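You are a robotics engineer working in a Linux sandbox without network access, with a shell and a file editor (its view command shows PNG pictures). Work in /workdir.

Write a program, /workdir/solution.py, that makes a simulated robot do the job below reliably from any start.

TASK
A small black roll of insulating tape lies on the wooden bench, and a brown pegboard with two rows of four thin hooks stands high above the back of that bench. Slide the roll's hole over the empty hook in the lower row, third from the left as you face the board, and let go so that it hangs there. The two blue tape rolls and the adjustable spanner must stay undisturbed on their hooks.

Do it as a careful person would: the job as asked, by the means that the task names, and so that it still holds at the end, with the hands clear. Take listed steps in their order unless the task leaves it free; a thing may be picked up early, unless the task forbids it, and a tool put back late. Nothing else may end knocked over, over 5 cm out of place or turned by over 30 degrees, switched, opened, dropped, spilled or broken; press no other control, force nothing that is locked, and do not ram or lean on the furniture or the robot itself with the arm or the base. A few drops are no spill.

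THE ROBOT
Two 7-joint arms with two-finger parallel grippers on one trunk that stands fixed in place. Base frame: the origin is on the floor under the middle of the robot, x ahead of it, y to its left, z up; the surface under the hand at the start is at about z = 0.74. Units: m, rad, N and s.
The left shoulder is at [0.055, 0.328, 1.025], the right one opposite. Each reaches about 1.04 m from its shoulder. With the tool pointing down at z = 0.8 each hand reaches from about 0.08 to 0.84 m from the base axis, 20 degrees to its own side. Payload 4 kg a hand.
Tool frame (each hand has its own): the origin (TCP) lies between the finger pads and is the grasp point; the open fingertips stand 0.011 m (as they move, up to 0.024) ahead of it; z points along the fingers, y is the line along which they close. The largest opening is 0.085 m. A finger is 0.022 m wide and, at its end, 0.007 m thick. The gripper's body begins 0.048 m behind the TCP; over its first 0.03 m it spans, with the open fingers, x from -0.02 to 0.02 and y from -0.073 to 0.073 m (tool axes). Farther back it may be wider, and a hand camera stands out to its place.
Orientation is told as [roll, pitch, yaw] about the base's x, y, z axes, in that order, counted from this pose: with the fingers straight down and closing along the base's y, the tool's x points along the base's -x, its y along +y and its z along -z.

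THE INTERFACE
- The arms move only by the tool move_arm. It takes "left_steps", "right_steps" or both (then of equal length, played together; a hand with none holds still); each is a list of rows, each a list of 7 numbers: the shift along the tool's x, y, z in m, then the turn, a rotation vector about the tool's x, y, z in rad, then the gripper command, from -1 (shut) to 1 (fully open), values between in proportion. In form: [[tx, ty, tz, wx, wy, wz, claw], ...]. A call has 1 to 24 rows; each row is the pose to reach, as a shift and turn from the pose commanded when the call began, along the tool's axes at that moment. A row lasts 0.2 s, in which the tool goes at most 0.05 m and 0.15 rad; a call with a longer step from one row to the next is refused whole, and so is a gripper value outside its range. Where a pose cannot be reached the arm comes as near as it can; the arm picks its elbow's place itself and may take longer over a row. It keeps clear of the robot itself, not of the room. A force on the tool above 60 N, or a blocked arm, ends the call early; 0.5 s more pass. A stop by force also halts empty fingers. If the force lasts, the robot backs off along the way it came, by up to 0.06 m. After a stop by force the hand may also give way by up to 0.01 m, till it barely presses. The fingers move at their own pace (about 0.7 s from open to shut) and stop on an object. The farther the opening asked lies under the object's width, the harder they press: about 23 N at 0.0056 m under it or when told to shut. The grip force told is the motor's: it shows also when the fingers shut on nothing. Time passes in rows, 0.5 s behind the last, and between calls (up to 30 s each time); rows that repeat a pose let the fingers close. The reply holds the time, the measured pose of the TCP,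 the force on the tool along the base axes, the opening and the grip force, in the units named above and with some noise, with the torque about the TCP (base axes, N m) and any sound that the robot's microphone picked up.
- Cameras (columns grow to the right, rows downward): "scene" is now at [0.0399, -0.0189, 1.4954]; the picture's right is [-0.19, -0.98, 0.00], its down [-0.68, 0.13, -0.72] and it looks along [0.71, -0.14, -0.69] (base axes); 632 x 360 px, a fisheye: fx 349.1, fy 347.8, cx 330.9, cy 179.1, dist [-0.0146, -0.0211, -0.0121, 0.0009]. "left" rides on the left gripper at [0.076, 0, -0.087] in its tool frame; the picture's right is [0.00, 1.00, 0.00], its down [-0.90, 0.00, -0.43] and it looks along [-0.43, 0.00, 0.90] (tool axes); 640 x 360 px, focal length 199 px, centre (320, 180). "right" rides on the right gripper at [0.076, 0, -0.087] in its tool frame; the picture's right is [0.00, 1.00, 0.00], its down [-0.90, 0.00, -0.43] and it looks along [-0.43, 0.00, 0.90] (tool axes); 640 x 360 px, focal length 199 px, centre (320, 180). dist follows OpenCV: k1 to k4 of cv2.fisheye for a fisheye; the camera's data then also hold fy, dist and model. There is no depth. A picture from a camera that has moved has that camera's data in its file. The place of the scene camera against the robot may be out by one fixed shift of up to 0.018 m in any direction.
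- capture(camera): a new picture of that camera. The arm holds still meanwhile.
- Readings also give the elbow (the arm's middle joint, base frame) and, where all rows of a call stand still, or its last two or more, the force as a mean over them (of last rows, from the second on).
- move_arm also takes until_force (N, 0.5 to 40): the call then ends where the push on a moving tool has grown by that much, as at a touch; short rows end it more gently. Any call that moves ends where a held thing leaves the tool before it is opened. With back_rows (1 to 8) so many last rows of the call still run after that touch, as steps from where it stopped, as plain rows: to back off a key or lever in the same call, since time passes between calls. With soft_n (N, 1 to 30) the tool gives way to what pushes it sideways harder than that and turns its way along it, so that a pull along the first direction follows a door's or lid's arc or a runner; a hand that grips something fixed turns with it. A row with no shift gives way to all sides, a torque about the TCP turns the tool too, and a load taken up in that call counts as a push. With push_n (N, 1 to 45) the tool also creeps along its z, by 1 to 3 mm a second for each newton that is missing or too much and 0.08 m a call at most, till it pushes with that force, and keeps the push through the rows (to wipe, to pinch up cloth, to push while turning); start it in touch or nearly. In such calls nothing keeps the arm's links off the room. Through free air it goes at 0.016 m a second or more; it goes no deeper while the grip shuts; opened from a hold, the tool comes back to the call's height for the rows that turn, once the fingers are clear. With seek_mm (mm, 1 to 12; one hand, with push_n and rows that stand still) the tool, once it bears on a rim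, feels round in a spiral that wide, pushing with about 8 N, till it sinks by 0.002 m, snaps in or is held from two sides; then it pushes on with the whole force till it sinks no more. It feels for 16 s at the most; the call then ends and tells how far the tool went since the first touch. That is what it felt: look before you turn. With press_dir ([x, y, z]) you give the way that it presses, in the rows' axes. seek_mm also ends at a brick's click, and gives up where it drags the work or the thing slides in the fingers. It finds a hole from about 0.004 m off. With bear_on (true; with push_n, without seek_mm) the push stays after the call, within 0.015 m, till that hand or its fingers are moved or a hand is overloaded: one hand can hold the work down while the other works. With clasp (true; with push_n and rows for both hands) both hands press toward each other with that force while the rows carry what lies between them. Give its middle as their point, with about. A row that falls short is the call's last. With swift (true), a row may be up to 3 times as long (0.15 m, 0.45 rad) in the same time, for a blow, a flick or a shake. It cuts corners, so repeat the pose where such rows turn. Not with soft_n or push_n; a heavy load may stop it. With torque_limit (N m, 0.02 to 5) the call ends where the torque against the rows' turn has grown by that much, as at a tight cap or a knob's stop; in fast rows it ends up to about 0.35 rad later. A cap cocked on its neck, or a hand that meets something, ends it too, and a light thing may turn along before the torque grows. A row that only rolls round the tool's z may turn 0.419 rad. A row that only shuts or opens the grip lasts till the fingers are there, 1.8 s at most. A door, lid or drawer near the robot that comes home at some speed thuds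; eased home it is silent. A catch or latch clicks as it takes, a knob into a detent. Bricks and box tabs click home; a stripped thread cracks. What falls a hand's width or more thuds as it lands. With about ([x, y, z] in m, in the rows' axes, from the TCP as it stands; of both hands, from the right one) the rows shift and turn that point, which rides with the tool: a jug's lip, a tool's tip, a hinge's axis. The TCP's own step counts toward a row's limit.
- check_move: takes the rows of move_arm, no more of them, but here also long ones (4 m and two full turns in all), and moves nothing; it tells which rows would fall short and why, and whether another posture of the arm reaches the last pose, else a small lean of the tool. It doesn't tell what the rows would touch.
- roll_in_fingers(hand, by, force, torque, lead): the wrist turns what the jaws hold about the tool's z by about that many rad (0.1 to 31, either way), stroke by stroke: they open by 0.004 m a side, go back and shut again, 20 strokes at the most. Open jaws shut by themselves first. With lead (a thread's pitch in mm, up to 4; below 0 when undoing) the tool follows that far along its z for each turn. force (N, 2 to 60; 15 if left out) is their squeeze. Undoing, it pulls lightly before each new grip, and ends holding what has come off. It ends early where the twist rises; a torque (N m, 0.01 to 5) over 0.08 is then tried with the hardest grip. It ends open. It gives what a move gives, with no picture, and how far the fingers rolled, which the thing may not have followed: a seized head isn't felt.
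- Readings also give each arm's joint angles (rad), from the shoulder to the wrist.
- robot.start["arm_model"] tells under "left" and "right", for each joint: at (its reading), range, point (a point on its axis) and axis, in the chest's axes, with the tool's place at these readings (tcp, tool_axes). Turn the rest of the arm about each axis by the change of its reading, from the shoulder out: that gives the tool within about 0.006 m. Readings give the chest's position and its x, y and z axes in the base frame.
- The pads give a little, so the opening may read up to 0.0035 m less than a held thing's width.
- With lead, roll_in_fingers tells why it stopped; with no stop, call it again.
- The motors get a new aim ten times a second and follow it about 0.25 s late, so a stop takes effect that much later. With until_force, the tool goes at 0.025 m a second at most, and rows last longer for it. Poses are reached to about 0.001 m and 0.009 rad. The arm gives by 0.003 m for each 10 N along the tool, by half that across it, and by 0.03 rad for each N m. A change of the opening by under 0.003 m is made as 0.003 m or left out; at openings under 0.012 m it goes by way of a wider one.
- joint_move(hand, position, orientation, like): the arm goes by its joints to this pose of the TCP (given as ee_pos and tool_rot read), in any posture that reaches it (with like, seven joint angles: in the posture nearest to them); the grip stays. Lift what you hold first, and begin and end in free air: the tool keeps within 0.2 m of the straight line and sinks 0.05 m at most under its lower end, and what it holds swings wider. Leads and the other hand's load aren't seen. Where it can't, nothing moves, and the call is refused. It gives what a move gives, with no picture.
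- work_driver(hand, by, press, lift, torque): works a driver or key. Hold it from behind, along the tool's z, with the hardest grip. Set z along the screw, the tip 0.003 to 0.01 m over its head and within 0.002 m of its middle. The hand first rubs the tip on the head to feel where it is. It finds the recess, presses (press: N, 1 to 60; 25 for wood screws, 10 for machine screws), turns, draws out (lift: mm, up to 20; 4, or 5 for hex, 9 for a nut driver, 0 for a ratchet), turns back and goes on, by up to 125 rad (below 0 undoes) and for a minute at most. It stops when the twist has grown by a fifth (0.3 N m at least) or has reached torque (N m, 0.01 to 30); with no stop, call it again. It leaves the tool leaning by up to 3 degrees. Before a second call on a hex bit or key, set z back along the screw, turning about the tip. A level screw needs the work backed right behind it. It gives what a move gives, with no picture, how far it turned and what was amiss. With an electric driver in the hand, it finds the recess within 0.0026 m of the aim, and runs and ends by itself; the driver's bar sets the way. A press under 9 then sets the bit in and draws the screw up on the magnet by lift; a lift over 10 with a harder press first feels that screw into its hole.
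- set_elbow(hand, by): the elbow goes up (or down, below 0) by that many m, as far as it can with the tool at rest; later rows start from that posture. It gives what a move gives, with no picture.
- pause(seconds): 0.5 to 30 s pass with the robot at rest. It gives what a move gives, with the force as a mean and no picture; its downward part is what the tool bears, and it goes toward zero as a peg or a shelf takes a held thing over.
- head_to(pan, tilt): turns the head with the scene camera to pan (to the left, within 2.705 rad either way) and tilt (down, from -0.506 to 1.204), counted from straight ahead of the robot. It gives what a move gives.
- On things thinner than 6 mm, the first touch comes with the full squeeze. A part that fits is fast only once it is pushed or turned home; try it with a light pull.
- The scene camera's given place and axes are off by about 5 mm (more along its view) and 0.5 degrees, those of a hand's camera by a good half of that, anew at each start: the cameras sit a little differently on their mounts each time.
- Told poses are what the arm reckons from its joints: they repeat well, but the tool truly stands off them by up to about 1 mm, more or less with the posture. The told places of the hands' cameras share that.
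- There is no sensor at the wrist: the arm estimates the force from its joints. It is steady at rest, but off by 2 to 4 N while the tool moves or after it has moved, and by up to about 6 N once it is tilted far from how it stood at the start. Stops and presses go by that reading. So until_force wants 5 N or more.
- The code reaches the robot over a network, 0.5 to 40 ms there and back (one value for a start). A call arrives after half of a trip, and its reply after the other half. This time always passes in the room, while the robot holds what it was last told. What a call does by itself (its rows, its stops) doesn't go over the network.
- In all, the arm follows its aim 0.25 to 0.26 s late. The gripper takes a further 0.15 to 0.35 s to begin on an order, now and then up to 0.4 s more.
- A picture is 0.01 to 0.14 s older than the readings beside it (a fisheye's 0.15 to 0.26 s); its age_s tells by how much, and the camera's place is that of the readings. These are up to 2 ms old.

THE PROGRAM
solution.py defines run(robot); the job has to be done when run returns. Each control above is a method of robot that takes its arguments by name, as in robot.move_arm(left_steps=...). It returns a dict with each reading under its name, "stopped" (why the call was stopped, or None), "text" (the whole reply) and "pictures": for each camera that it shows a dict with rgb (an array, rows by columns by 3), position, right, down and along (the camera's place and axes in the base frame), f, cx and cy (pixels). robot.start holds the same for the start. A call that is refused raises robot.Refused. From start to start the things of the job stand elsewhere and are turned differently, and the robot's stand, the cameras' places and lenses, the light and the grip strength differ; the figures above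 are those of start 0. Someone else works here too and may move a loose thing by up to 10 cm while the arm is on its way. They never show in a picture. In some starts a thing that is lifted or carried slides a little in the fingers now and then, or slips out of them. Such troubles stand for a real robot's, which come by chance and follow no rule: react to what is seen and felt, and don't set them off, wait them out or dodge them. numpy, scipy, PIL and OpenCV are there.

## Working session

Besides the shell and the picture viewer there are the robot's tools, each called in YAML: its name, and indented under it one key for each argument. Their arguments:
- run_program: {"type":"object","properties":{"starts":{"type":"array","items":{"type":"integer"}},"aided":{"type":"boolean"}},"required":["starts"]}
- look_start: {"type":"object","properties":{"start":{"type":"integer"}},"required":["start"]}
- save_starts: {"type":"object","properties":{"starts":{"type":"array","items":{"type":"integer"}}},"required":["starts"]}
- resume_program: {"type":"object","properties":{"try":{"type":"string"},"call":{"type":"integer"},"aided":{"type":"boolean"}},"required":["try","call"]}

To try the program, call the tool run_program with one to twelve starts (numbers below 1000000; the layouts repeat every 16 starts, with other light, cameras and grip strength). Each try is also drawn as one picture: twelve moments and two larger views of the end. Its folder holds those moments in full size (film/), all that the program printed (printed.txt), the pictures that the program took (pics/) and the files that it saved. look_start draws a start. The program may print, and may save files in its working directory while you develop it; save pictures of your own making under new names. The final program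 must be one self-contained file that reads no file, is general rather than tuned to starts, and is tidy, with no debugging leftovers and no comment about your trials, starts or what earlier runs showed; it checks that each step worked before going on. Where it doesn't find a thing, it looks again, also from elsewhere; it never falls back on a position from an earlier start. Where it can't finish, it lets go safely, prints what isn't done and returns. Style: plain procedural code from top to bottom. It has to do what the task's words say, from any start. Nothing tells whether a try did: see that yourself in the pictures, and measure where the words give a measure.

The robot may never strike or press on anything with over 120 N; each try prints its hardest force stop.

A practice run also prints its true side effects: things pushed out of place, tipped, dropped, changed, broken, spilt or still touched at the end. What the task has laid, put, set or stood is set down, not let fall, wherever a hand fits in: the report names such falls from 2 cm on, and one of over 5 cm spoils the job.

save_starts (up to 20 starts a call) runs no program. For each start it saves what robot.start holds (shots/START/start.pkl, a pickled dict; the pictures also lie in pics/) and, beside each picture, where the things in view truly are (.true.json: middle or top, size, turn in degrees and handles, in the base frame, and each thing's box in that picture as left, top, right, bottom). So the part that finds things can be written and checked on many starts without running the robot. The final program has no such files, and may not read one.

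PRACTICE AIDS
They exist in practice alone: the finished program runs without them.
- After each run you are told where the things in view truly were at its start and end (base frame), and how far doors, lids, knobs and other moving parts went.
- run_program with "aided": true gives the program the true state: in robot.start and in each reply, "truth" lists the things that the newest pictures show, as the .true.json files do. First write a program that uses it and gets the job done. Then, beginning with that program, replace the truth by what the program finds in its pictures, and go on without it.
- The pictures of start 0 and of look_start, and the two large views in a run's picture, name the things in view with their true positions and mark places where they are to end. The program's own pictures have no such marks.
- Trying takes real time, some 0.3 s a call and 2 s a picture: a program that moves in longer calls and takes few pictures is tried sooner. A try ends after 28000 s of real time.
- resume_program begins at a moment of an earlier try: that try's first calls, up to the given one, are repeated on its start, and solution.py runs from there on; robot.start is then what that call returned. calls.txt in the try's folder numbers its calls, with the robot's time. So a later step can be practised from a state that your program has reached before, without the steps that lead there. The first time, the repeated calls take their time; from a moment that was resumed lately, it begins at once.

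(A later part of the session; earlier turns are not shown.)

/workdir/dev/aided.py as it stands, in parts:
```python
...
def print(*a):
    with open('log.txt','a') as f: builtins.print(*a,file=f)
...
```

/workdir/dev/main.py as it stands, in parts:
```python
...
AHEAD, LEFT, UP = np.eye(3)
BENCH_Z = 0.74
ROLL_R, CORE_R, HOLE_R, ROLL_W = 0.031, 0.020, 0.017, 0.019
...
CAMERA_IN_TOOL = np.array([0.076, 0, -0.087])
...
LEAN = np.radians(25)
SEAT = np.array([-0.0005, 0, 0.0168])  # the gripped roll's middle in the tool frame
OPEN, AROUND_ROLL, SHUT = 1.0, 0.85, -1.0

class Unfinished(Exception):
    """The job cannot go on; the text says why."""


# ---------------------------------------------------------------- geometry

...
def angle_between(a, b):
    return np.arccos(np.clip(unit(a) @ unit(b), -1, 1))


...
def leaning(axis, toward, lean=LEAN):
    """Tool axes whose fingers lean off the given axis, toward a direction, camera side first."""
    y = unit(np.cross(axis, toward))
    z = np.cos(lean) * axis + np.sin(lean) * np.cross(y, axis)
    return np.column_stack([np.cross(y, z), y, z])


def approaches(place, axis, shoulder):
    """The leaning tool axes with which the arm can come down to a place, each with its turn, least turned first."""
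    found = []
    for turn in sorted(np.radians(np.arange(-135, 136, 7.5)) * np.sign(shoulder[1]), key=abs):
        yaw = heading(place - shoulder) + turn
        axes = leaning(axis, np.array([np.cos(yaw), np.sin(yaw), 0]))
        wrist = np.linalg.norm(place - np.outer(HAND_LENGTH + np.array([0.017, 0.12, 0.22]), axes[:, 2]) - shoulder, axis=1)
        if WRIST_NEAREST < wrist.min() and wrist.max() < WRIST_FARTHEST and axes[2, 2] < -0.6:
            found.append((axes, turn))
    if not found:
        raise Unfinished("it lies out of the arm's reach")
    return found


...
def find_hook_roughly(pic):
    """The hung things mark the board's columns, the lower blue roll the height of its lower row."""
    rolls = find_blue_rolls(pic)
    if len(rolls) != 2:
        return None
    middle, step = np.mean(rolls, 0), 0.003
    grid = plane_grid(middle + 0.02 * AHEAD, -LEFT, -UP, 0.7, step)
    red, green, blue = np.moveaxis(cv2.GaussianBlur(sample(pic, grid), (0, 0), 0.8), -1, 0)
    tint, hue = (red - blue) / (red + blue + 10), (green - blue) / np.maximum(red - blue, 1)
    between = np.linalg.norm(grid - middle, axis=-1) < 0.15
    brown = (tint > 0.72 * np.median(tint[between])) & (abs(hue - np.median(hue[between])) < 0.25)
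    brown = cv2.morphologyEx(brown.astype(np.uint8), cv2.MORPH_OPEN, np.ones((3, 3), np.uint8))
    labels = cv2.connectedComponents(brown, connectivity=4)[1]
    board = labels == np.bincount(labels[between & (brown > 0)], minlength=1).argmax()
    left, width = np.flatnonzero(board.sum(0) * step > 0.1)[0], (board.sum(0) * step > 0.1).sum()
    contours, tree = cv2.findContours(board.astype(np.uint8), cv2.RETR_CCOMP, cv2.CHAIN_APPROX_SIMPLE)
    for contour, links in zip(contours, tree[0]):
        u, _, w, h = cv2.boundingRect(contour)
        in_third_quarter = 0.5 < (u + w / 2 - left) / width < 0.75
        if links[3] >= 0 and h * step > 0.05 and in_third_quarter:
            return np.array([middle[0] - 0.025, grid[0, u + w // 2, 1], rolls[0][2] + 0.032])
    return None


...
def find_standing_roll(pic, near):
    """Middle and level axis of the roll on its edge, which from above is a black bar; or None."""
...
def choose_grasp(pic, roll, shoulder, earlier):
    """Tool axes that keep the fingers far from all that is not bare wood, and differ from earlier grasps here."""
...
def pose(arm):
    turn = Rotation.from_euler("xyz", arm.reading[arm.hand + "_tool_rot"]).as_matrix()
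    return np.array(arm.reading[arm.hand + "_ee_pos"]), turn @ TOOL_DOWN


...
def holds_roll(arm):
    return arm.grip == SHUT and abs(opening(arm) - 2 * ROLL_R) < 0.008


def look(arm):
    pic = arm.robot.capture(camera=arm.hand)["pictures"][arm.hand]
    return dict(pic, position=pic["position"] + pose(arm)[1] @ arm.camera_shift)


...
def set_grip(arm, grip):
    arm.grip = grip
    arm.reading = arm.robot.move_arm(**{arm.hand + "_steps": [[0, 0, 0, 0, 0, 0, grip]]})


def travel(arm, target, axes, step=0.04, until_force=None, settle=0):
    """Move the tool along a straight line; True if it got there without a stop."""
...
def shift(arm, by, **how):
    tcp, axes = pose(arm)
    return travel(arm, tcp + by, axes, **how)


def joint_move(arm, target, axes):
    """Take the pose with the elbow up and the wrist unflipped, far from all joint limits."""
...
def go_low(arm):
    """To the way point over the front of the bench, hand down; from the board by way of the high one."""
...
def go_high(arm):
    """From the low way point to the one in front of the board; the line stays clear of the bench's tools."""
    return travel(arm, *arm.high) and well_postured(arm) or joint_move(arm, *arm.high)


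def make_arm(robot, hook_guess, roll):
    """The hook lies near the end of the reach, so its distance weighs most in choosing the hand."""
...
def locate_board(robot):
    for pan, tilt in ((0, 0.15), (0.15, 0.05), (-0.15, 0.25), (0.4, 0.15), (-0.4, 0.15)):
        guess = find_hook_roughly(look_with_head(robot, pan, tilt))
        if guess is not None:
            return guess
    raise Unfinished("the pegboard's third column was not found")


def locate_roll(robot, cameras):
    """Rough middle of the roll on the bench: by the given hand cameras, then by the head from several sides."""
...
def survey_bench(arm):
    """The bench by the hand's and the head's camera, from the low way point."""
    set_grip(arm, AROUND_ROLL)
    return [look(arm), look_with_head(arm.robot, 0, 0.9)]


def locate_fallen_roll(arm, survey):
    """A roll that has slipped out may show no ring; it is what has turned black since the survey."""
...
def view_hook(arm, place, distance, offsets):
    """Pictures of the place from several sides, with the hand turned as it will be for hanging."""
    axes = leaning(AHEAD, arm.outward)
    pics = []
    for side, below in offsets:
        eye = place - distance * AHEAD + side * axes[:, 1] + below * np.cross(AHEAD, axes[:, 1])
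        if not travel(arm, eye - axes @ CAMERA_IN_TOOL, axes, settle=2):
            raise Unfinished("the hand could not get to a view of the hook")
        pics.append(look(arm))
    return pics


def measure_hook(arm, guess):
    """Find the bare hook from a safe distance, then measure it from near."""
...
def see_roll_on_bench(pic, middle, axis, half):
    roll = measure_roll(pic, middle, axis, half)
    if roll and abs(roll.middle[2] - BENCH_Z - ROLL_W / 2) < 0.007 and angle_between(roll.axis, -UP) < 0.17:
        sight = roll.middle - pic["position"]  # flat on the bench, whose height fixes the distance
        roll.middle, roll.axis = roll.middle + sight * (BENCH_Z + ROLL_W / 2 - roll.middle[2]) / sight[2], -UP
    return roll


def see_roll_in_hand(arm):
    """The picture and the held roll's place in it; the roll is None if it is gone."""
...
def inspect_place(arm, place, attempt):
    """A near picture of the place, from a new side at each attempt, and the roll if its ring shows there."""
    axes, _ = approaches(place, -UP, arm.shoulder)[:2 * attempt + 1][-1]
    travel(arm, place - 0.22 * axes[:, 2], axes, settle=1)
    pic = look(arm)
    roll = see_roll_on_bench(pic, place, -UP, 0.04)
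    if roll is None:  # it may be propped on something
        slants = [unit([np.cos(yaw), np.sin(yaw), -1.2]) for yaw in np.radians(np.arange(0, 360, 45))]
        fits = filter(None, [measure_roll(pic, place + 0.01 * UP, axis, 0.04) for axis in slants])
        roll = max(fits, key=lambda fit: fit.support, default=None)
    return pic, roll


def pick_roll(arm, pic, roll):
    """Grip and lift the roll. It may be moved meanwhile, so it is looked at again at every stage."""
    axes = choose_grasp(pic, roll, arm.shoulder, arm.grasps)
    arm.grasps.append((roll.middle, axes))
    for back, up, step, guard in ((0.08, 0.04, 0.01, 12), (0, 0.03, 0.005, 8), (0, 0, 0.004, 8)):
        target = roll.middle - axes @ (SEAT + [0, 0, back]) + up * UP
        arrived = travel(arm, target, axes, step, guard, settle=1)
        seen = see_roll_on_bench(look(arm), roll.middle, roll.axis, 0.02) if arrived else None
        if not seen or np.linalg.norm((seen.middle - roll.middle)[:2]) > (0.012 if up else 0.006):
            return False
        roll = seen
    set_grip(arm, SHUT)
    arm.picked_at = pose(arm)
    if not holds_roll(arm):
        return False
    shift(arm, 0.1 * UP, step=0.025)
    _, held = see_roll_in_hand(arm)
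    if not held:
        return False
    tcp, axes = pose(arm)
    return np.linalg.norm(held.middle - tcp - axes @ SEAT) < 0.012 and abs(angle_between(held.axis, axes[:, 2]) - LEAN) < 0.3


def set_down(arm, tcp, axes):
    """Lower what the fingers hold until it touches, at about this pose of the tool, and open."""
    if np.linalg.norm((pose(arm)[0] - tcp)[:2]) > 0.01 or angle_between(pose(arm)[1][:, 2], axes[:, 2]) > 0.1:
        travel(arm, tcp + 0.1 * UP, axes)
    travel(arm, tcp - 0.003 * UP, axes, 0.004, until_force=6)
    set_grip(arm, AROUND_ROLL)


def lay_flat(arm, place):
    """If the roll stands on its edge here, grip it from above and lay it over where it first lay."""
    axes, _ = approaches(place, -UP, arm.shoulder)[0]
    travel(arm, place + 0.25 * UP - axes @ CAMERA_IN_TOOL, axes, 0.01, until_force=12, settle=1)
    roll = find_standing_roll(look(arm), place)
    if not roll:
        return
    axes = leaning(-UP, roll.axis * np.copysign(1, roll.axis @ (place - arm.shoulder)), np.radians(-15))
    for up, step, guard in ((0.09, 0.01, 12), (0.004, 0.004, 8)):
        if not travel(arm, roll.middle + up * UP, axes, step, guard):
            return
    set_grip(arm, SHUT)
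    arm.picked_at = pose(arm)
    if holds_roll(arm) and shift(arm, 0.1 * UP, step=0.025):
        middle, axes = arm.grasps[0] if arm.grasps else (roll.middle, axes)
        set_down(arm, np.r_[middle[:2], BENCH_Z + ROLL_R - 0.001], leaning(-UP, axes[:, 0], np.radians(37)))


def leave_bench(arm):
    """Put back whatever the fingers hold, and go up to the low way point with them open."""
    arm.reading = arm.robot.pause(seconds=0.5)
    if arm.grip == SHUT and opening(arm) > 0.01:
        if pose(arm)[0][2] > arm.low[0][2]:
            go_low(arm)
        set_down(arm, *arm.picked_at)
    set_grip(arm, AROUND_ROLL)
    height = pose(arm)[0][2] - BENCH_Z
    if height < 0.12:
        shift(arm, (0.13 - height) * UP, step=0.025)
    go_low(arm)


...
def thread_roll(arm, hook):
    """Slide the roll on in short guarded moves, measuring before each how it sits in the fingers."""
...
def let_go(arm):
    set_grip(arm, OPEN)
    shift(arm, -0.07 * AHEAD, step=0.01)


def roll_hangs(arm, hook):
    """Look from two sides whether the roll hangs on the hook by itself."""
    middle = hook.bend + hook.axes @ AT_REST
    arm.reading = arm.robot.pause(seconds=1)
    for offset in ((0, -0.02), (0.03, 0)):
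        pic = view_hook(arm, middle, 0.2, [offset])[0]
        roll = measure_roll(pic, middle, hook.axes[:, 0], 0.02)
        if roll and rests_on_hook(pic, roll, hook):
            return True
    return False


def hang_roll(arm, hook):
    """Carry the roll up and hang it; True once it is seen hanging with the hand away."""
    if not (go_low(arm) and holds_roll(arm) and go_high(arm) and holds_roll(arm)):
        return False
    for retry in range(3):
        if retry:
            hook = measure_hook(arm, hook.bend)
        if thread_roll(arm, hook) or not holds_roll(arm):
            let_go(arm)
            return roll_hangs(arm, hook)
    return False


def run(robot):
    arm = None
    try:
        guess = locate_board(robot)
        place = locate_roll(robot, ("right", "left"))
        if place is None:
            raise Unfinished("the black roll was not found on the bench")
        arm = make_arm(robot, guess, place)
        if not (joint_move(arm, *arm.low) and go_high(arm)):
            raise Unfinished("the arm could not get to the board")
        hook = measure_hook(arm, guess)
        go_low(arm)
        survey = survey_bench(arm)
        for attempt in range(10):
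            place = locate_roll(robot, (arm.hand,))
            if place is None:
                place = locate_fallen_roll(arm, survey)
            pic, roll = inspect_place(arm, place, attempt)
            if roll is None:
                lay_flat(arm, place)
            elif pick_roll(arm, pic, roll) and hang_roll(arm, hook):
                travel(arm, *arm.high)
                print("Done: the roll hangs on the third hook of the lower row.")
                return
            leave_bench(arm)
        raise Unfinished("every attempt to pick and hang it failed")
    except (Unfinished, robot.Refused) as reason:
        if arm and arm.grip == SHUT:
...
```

View /workdir/runs/020_start297/film.png

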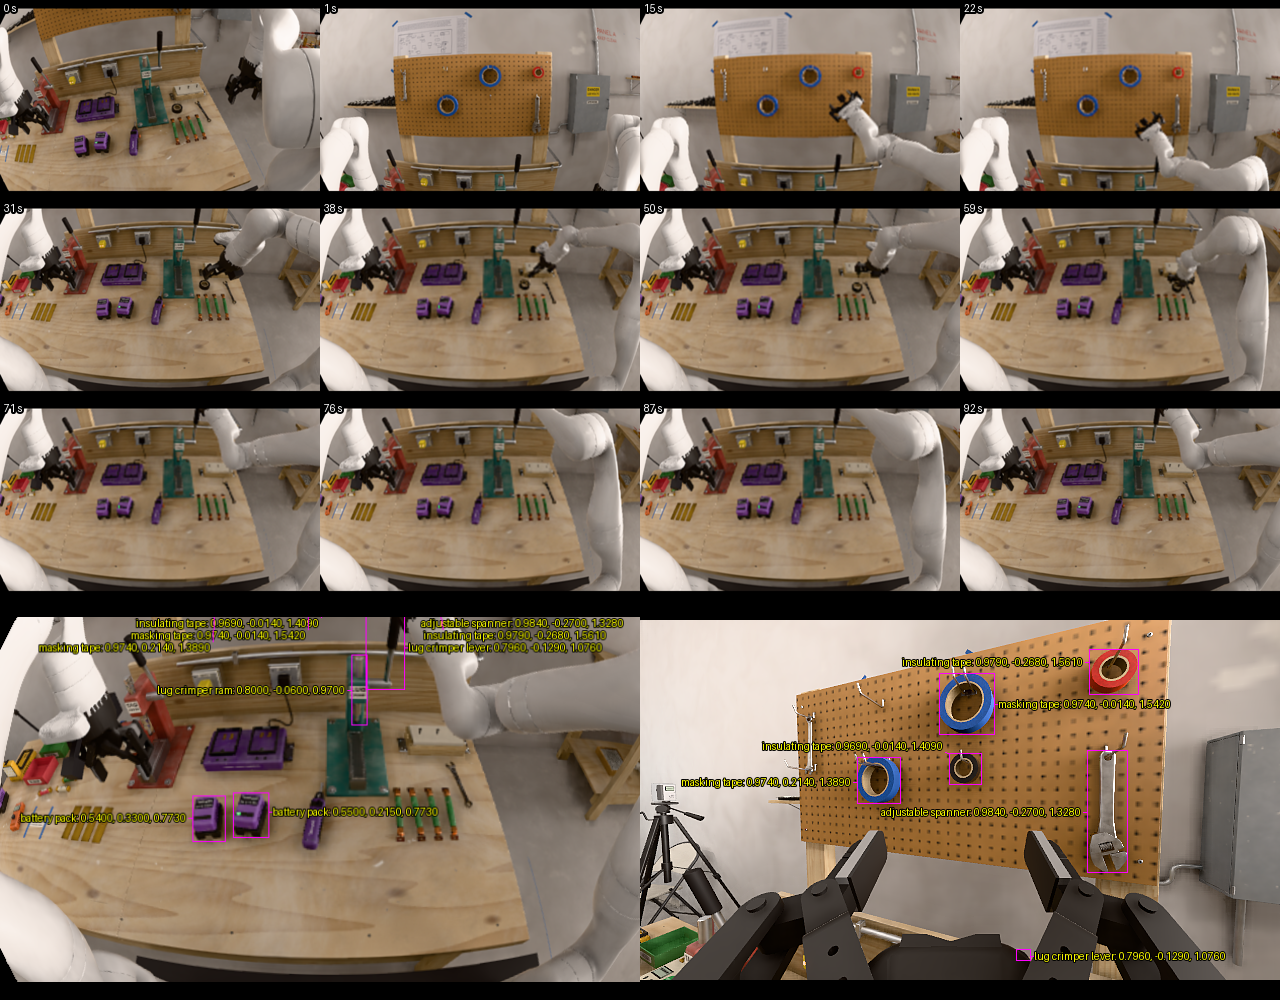

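```bash
cd /workdir && python3 - <<'EOF'
s=open('dev/main.py').read()
def rep(old,new,count=1):
    global s
    assert s.count(old)>=1,old
    s=s.replace(old,new)
def between(a,b,new):
    global s
    i=s.index(a); j=s.index(b,i) if b else len(s)
    s=s[:i]+new+s[j:]

between('class Unfinished','# ---------------------------------------------------------------- geometry','''class Setback(Exception):
    """A step did not work; the text says which."""


def need(worked, otherwise):
    if not worked:
        raise Setback(otherwise)


''')
rep('''    if not found:
        raise Unfinished("it lies out of the arm's reach")
''','''    need(found, "the roll lies out of the arm's reach")
''')
rep('''    left, width = np.flatnonzero(board.sum(0) * step > 0.1)[0], (board.sum(0) * step > 0.1).sum()
''','''    columns = np.flatnonzero(board.sum(0) * step > 0.1)
    if len(columns) == 0:
        return None
''')
rep("(u + w / 2 - left) / width","(u + w / 2 - columns[0]) / len(columns)")
rep('''        if not travel(arm, eye - axes @ CAMERA_IN_TOOL, axes, settle=2):
            raise Unfinished("the hand could not get to a view of the hook")
''','''        need(travel(arm, eye - axes @ CAMERA_IN_TOOL, axes, settle=2), "the hand could not get to a view of the hook")
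''')
rep('''    travel(arm, place - 0.22 * axes[:, 2], axes, settle=1)
''','''    arrived = travel(arm, place - 0.22 * axes[:, 2], axes, 0.01, until_force=15, settle=1)
    need(arrived, "the hand could not get to a view of the roll")
''')
between('def pick_roll','def set_down','''def grip_and_lift(arm):
    set_grip(arm, SHUT)
    arm.picked_at = pose(arm)
    need(holds_roll(arm), "the fingers did not close on the roll")
    lifted = shift(arm, 0.1 * UP, step=0.025)
    need(holds_roll(arm), "the roll slipped out while it was lifted")
    need(lifted, "the hand was stopped while lifting the roll")


def pick_roll(arm, pic, roll):
    """Grip and lift the roll. It may be moved meanwhile, so it is looked at again at every stage."""
    axes = choose_grasp(pic, roll, arm.shoulder, arm.grasps)
    arm.grasps.append((roll.middle, axes))
    for back, up, step, guard, leeway in ((0.08, 0.04, 0.01, 12, 0.012), (0, 0.03, 0.005, 8, 0.012), (0, 0, 0.004, 8, 0.006)):
        target = roll.middle - axes @ (SEAT + [0, 0, back]) + up * UP
        need(travel(arm, target, axes, step, guard, settle=1), "the hand was stopped on its way to the roll")
        seen = see_roll_on_bench(look(arm), roll.middle, roll.axis, 0.02)
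        need(seen and np.linalg.norm((seen.middle - roll.middle)[:2]) < leeway, "the roll is no longer where it was seen")
        roll = seen
    grip_and_lift(arm)
    _, held = see_roll_in_hand(arm)
    need(held, "the roll is not to be seen in the fingers")
    tcp, axes = pose(arm)
    centred = np.linalg.norm(held.middle - tcp - axes @ SEAT) < 0.012
    need(centred and abs(angle_between(held.axis, axes[:, 2]) - LEAN) < 0.3, "the roll sits askew in the fingers")


''')
between('def lay_flat','def leave_bench','''def lay_flat(arm, place):
    """Grip a roll that stands on its edge from above, and lay it over where it first lay."""
    axes, _ = approaches(place, -UP, arm.shoulder)[0]
    arrived = travel(arm, place + 0.25 * UP - axes @ CAMERA_IN_TOOL, axes, 0.01, until_force=12, settle=1)
    need(arrived, "the hand could not get to a view from above")
    roll = find_standing_roll(look(arm), place)
    need(roll, "the roll is not to be seen from near")
    axes = leaning(-UP, roll.axis * np.copysign(1, roll.axis @ (place - arm.shoulder)), np.radians(-15))
    for up, step, guard in ((0.09, 0.01, 12), (0.004, 0.004, 8)):
        need(travel(arm, roll.middle + up * UP, axes, step, guard), "the hand was stopped on its way to the standing roll")
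    grip_and_lift(arm)
    middle, axes = arm.grasps[0] if arm.grasps else (roll.middle, axes)
    set_down(arm, np.r_[middle[:2], BENCH_Z + ROLL_R - 0.001], leaning(-UP, axes[:, 0], np.radians(37)))


''')
between('def hang_roll',None,'''def hang_roll(arm, hook):
    """Carry the roll up, hang it, and see it hanging with the hand away."""
    for go in (go_low, go_high):
        arrived = go(arm)
        need(holds_roll(arm), "the roll slipped out while it was carried")
        need(arrived, "the arm could not carry the roll to the board")
    for retry in range(3):
        if retry:
            print("The roll did not go over the hook; measuring the hook again.")
            hook = measure_hook(arm, hook.bend)
        if thread_roll(arm, hook) or not holds_roll(arm):
            let_go(arm)
            need(roll_hangs(arm, hook), "the roll is not to be seen on the hook after letting go")
            return
    raise Setback("the roll would not go over the hook")


def run(robot):
    try:
        guess = locate_board(robot)
        place = locate_roll(robot, ("right", "left"))
        need(place is not None, "the black roll was not found on the bench")
        arm = make_arm(robot, guess, place)
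        need(joint_move(arm, *arm.low) and go_high(arm), "the arm could not get to the board")
        hook = measure_hook(arm, guess)
        need(go_low(arm), "the arm could not get back to the bench")
        survey = survey_bench(arm)
    except (Setback, robot.Refused) as reason:
        print(f"Not done: the roll was neither picked up nor hung, because {reason}.")
        return
    for attempt in range(10):
        try:
            place = locate_roll(robot, (arm.hand,))
            if place is None:
                place = locate_fallen_roll(arm, survey)
            pic, roll = inspect_place(arm, place, attempt)
            if roll:
                pick_roll(arm, pic, roll)
                hang_roll(arm, hook)
                travel(arm, *arm.high)
                print("Done: the roll hangs on the third hook of the lower row.")
                return
            lay_flat(arm, place)
            print("The roll stood on its edge and was laid over.")
        except (Setback, robot.Refused) as reason:
            print(f"Starting over: {reason}.")
        leave_bench(arm)
    print("Not done: the roll was not seen hanging on its hook.")
''')
s=s.replace('raise Unfinished','raise Setback')
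assert 'Unfinished' not in s
open('dev/main.py','w').write(s)
EOF
python3 - <<'EOF'
import ast,re
s=open('/workdir/dev/main.py').read(); t=ast.parse(s)
names=[n.name for n in t.body if isinstance(n,(ast.FunctionDef,ast.ClassDef))]+[x.id for n in t.body if isinstance(n,ast.Assign) for tg in n.targets for x in ast.walk(tg) if isinstance(x,ast.Name)]
print('unused:',[n for n in names if len(re.findall(r'\b'+n+r'\b',s))<2])
print('longest line',max(map(len,s.splitlines())), 'lines',len(s.splitlines()))
EOF
sed -n '/^def inspect_place/,/^def place_roll/p' dev/main.py
```

```text
unused: ['run']
longest line 126 lines 716
def inspect_place(arm, place, attempt):
    """A near picture of the place, from a new side at each attempt, and the roll if its ring shows there."""
    axes, _ = approaches(place, -UP, arm.shoulder)[:2 * attempt + 1][-1]
    arrived = travel(arm, place - 0.22 * axes[:, 2], axes, 0.01, until_force=15, settle=1)
    need(arrived, "the hand could not get to a view of the roll")
    pic = look(arm)
    roll = see_roll_on_bench(pic, place, -UP, 0.04)
    if roll is None:  # it may be propped on something
        slants = [unit([np.cos(yaw), np.sin(yaw), -1.2]) for yaw in np.radians(np.arange(0, 360, 45))]
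        fits = filter(None, [measure_roll(pic, place + 0.01 * UP, axis, 0.04) for axis in slants])
        roll = max(fits, key=lambda fit: fit.support, default=None)
    return pic, roll


def grip_and_lift(arm):
    set_grip(arm, SHUT)
    arm.picked_at = pose(arm)
    need(holds_roll(arm), "the fingers did not close on the roll")
    lifted = shift(arm, 0.1 * UP, step=0.025)
    need(holds_roll(arm), "the roll slipped out while it was lifted")
    need(lifted, "the hand was stopped while lifting the roll")


def pick_roll(arm, pic, roll):
    """Grip and lift the roll. It may be moved meanwhile, so it is looked at again at every stage."""
    axes = choose_grasp(pic, roll, arm.shoulder, arm.grasps)
    arm.grasps.append((roll.middle, axes))
    for back, up, step, guard, leeway in ((0.08, 0.04, 0.01, 12, 0.012), (0, 0.03, 0.005, 8, 0.012), (0, 0, 0.004, 8, 0.006)):
        target = roll.middle - axes @ (SEAT + [0, 0, back]) + up * UP
        need(travel(arm, target, axes, step, guard, settle=1), "the hand was stopped on its way to the roll")
        seen = see_roll_on_bench(look(arm), roll.middle, roll.axis, 0.02)
        need(seen and np.linalg.norm((seen.middle - roll.middle)[:2]) < leeway, "the roll is no longer where it was seen")
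        roll = seen
    grip_and_lift(arm)
    _, held = see_roll_in_hand(arm)
    need(held, "the roll is not to be seen in the fingers")
    tcp, axes = pose(arm)
    centred = np.linalg.norm(held.middle - tcp - axes @ SEAT) < 0.012
    need(centred and abs(angle_between(held.axis, axes[:, 2]) - LEAN) < 0.3, "the roll sits askew in the fingers")


def set_down(arm, tcp, axes):
    """Lower what the fingers hold until it touches, at about this pose of the tool, and open."""
    if np.linalg.norm((pose(arm)[0] - tcp)[:2]) > 0.01 or angle_between(pose(arm)[1][:, 2], axes[:, 2]) > 0.1:
        travel(arm, tcp + 0.1 * UP, axes)
    travel(arm, tcp - 0.003 * UP, axes, 0.004, until_force=6)
    set_grip(arm, AROUND_ROLL)


def lay_flat(arm, place):
    """Grip a roll that stands on its edge from above, and lay it over where it first lay."""
    axes, _ = approaches(place, -UP, arm.shoulder)[0]
    arrived = travel(arm, place + 0.25 * UP - axes @ CAMERA_IN_TOOL, axes, 0.01, until_force=12, settle=1)
    need(arrived, "the hand could not get to a view from above")
    roll = find_standing_roll(look(arm), place)
    need(roll, "the roll is not to be seen from near")
    axes = leaning(-UP, roll.axis * np.copysign(1, roll.axis @ (place - arm.shoulder)), np.radians(-15))
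    for up, step, guard in ((0.09, 0.01, 12), (0.004, 0.004, 8)):
        need(travel(arm, roll.middle + up * UP, axes, step, guard), "the hand was stopped on its way to the standing roll")
    grip_and_lift(arm)
    middle, axes = arm.grasps[0] if arm.grasps else (roll.middle, axes)
    set_down(arm, np.r_[middle[:2], BENCH_Z + ROLL_R - 0.001], leaning(-UP, axes[:, 0], np.radians(37)))


def leave_bench(arm):
    """Put back whatever the fingers hold, and go up to the low way point with them open."""
    arm.reading = arm.robot.pause(seconds=0.5)
    if arm.grip == SHUT and opening(arm) > 0.01:
        if pose(arm)[0][2] > arm.low[0][2]:
            go_low(arm)
        set_down(arm, *arm.picked_at)
    set_grip(arm, AROUND_ROLL)
    height = pose(arm)[0][2] - BENCH_Z
    if height < 0.12:
        shift(arm, (0.13 - height) * UP, step=0.025)
    go_low(arm)


def place_roll(arm, roll, hook, place, **how):
```

```bash
cd /workdir && python3 - <<'EOF'
s=open('dev/main.py').read()
s=s.replace('''    arm.reading = arm.robot.pause(seconds=0.5)
    if arm.grip == SHUT''','''    arm.reading = arm.robot.pause(seconds=1)
    if arm.grip == SHUT''')
s=s.replace('''    for back, up, step, guard, leeway in ((0.08, 0.04, 0.01, 12, 0.012), (0, 0.03, 0.005, 8, 0.012), (0, 0, 0.004, 8, 0.006)):
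''','''    stages = (0.08, 0.04, 0.01, 12, 0.012), (0, 0.03, 0.005, 8, 0.012), (0, 0, 0.004, 8, 0.006)
    for back, up, step, guard, leeway in stages:
''')
open('dev/main.py','w').write(s)
EOF
cp dev/main.py solution.py && cp dev/main.py dev/main_v5.py && python3 -c "import solution" && rm -rf __pycache__ && md5sum solution.py
```

```text
d532fe60548931ab62ec53284df260aa  solution.py
```

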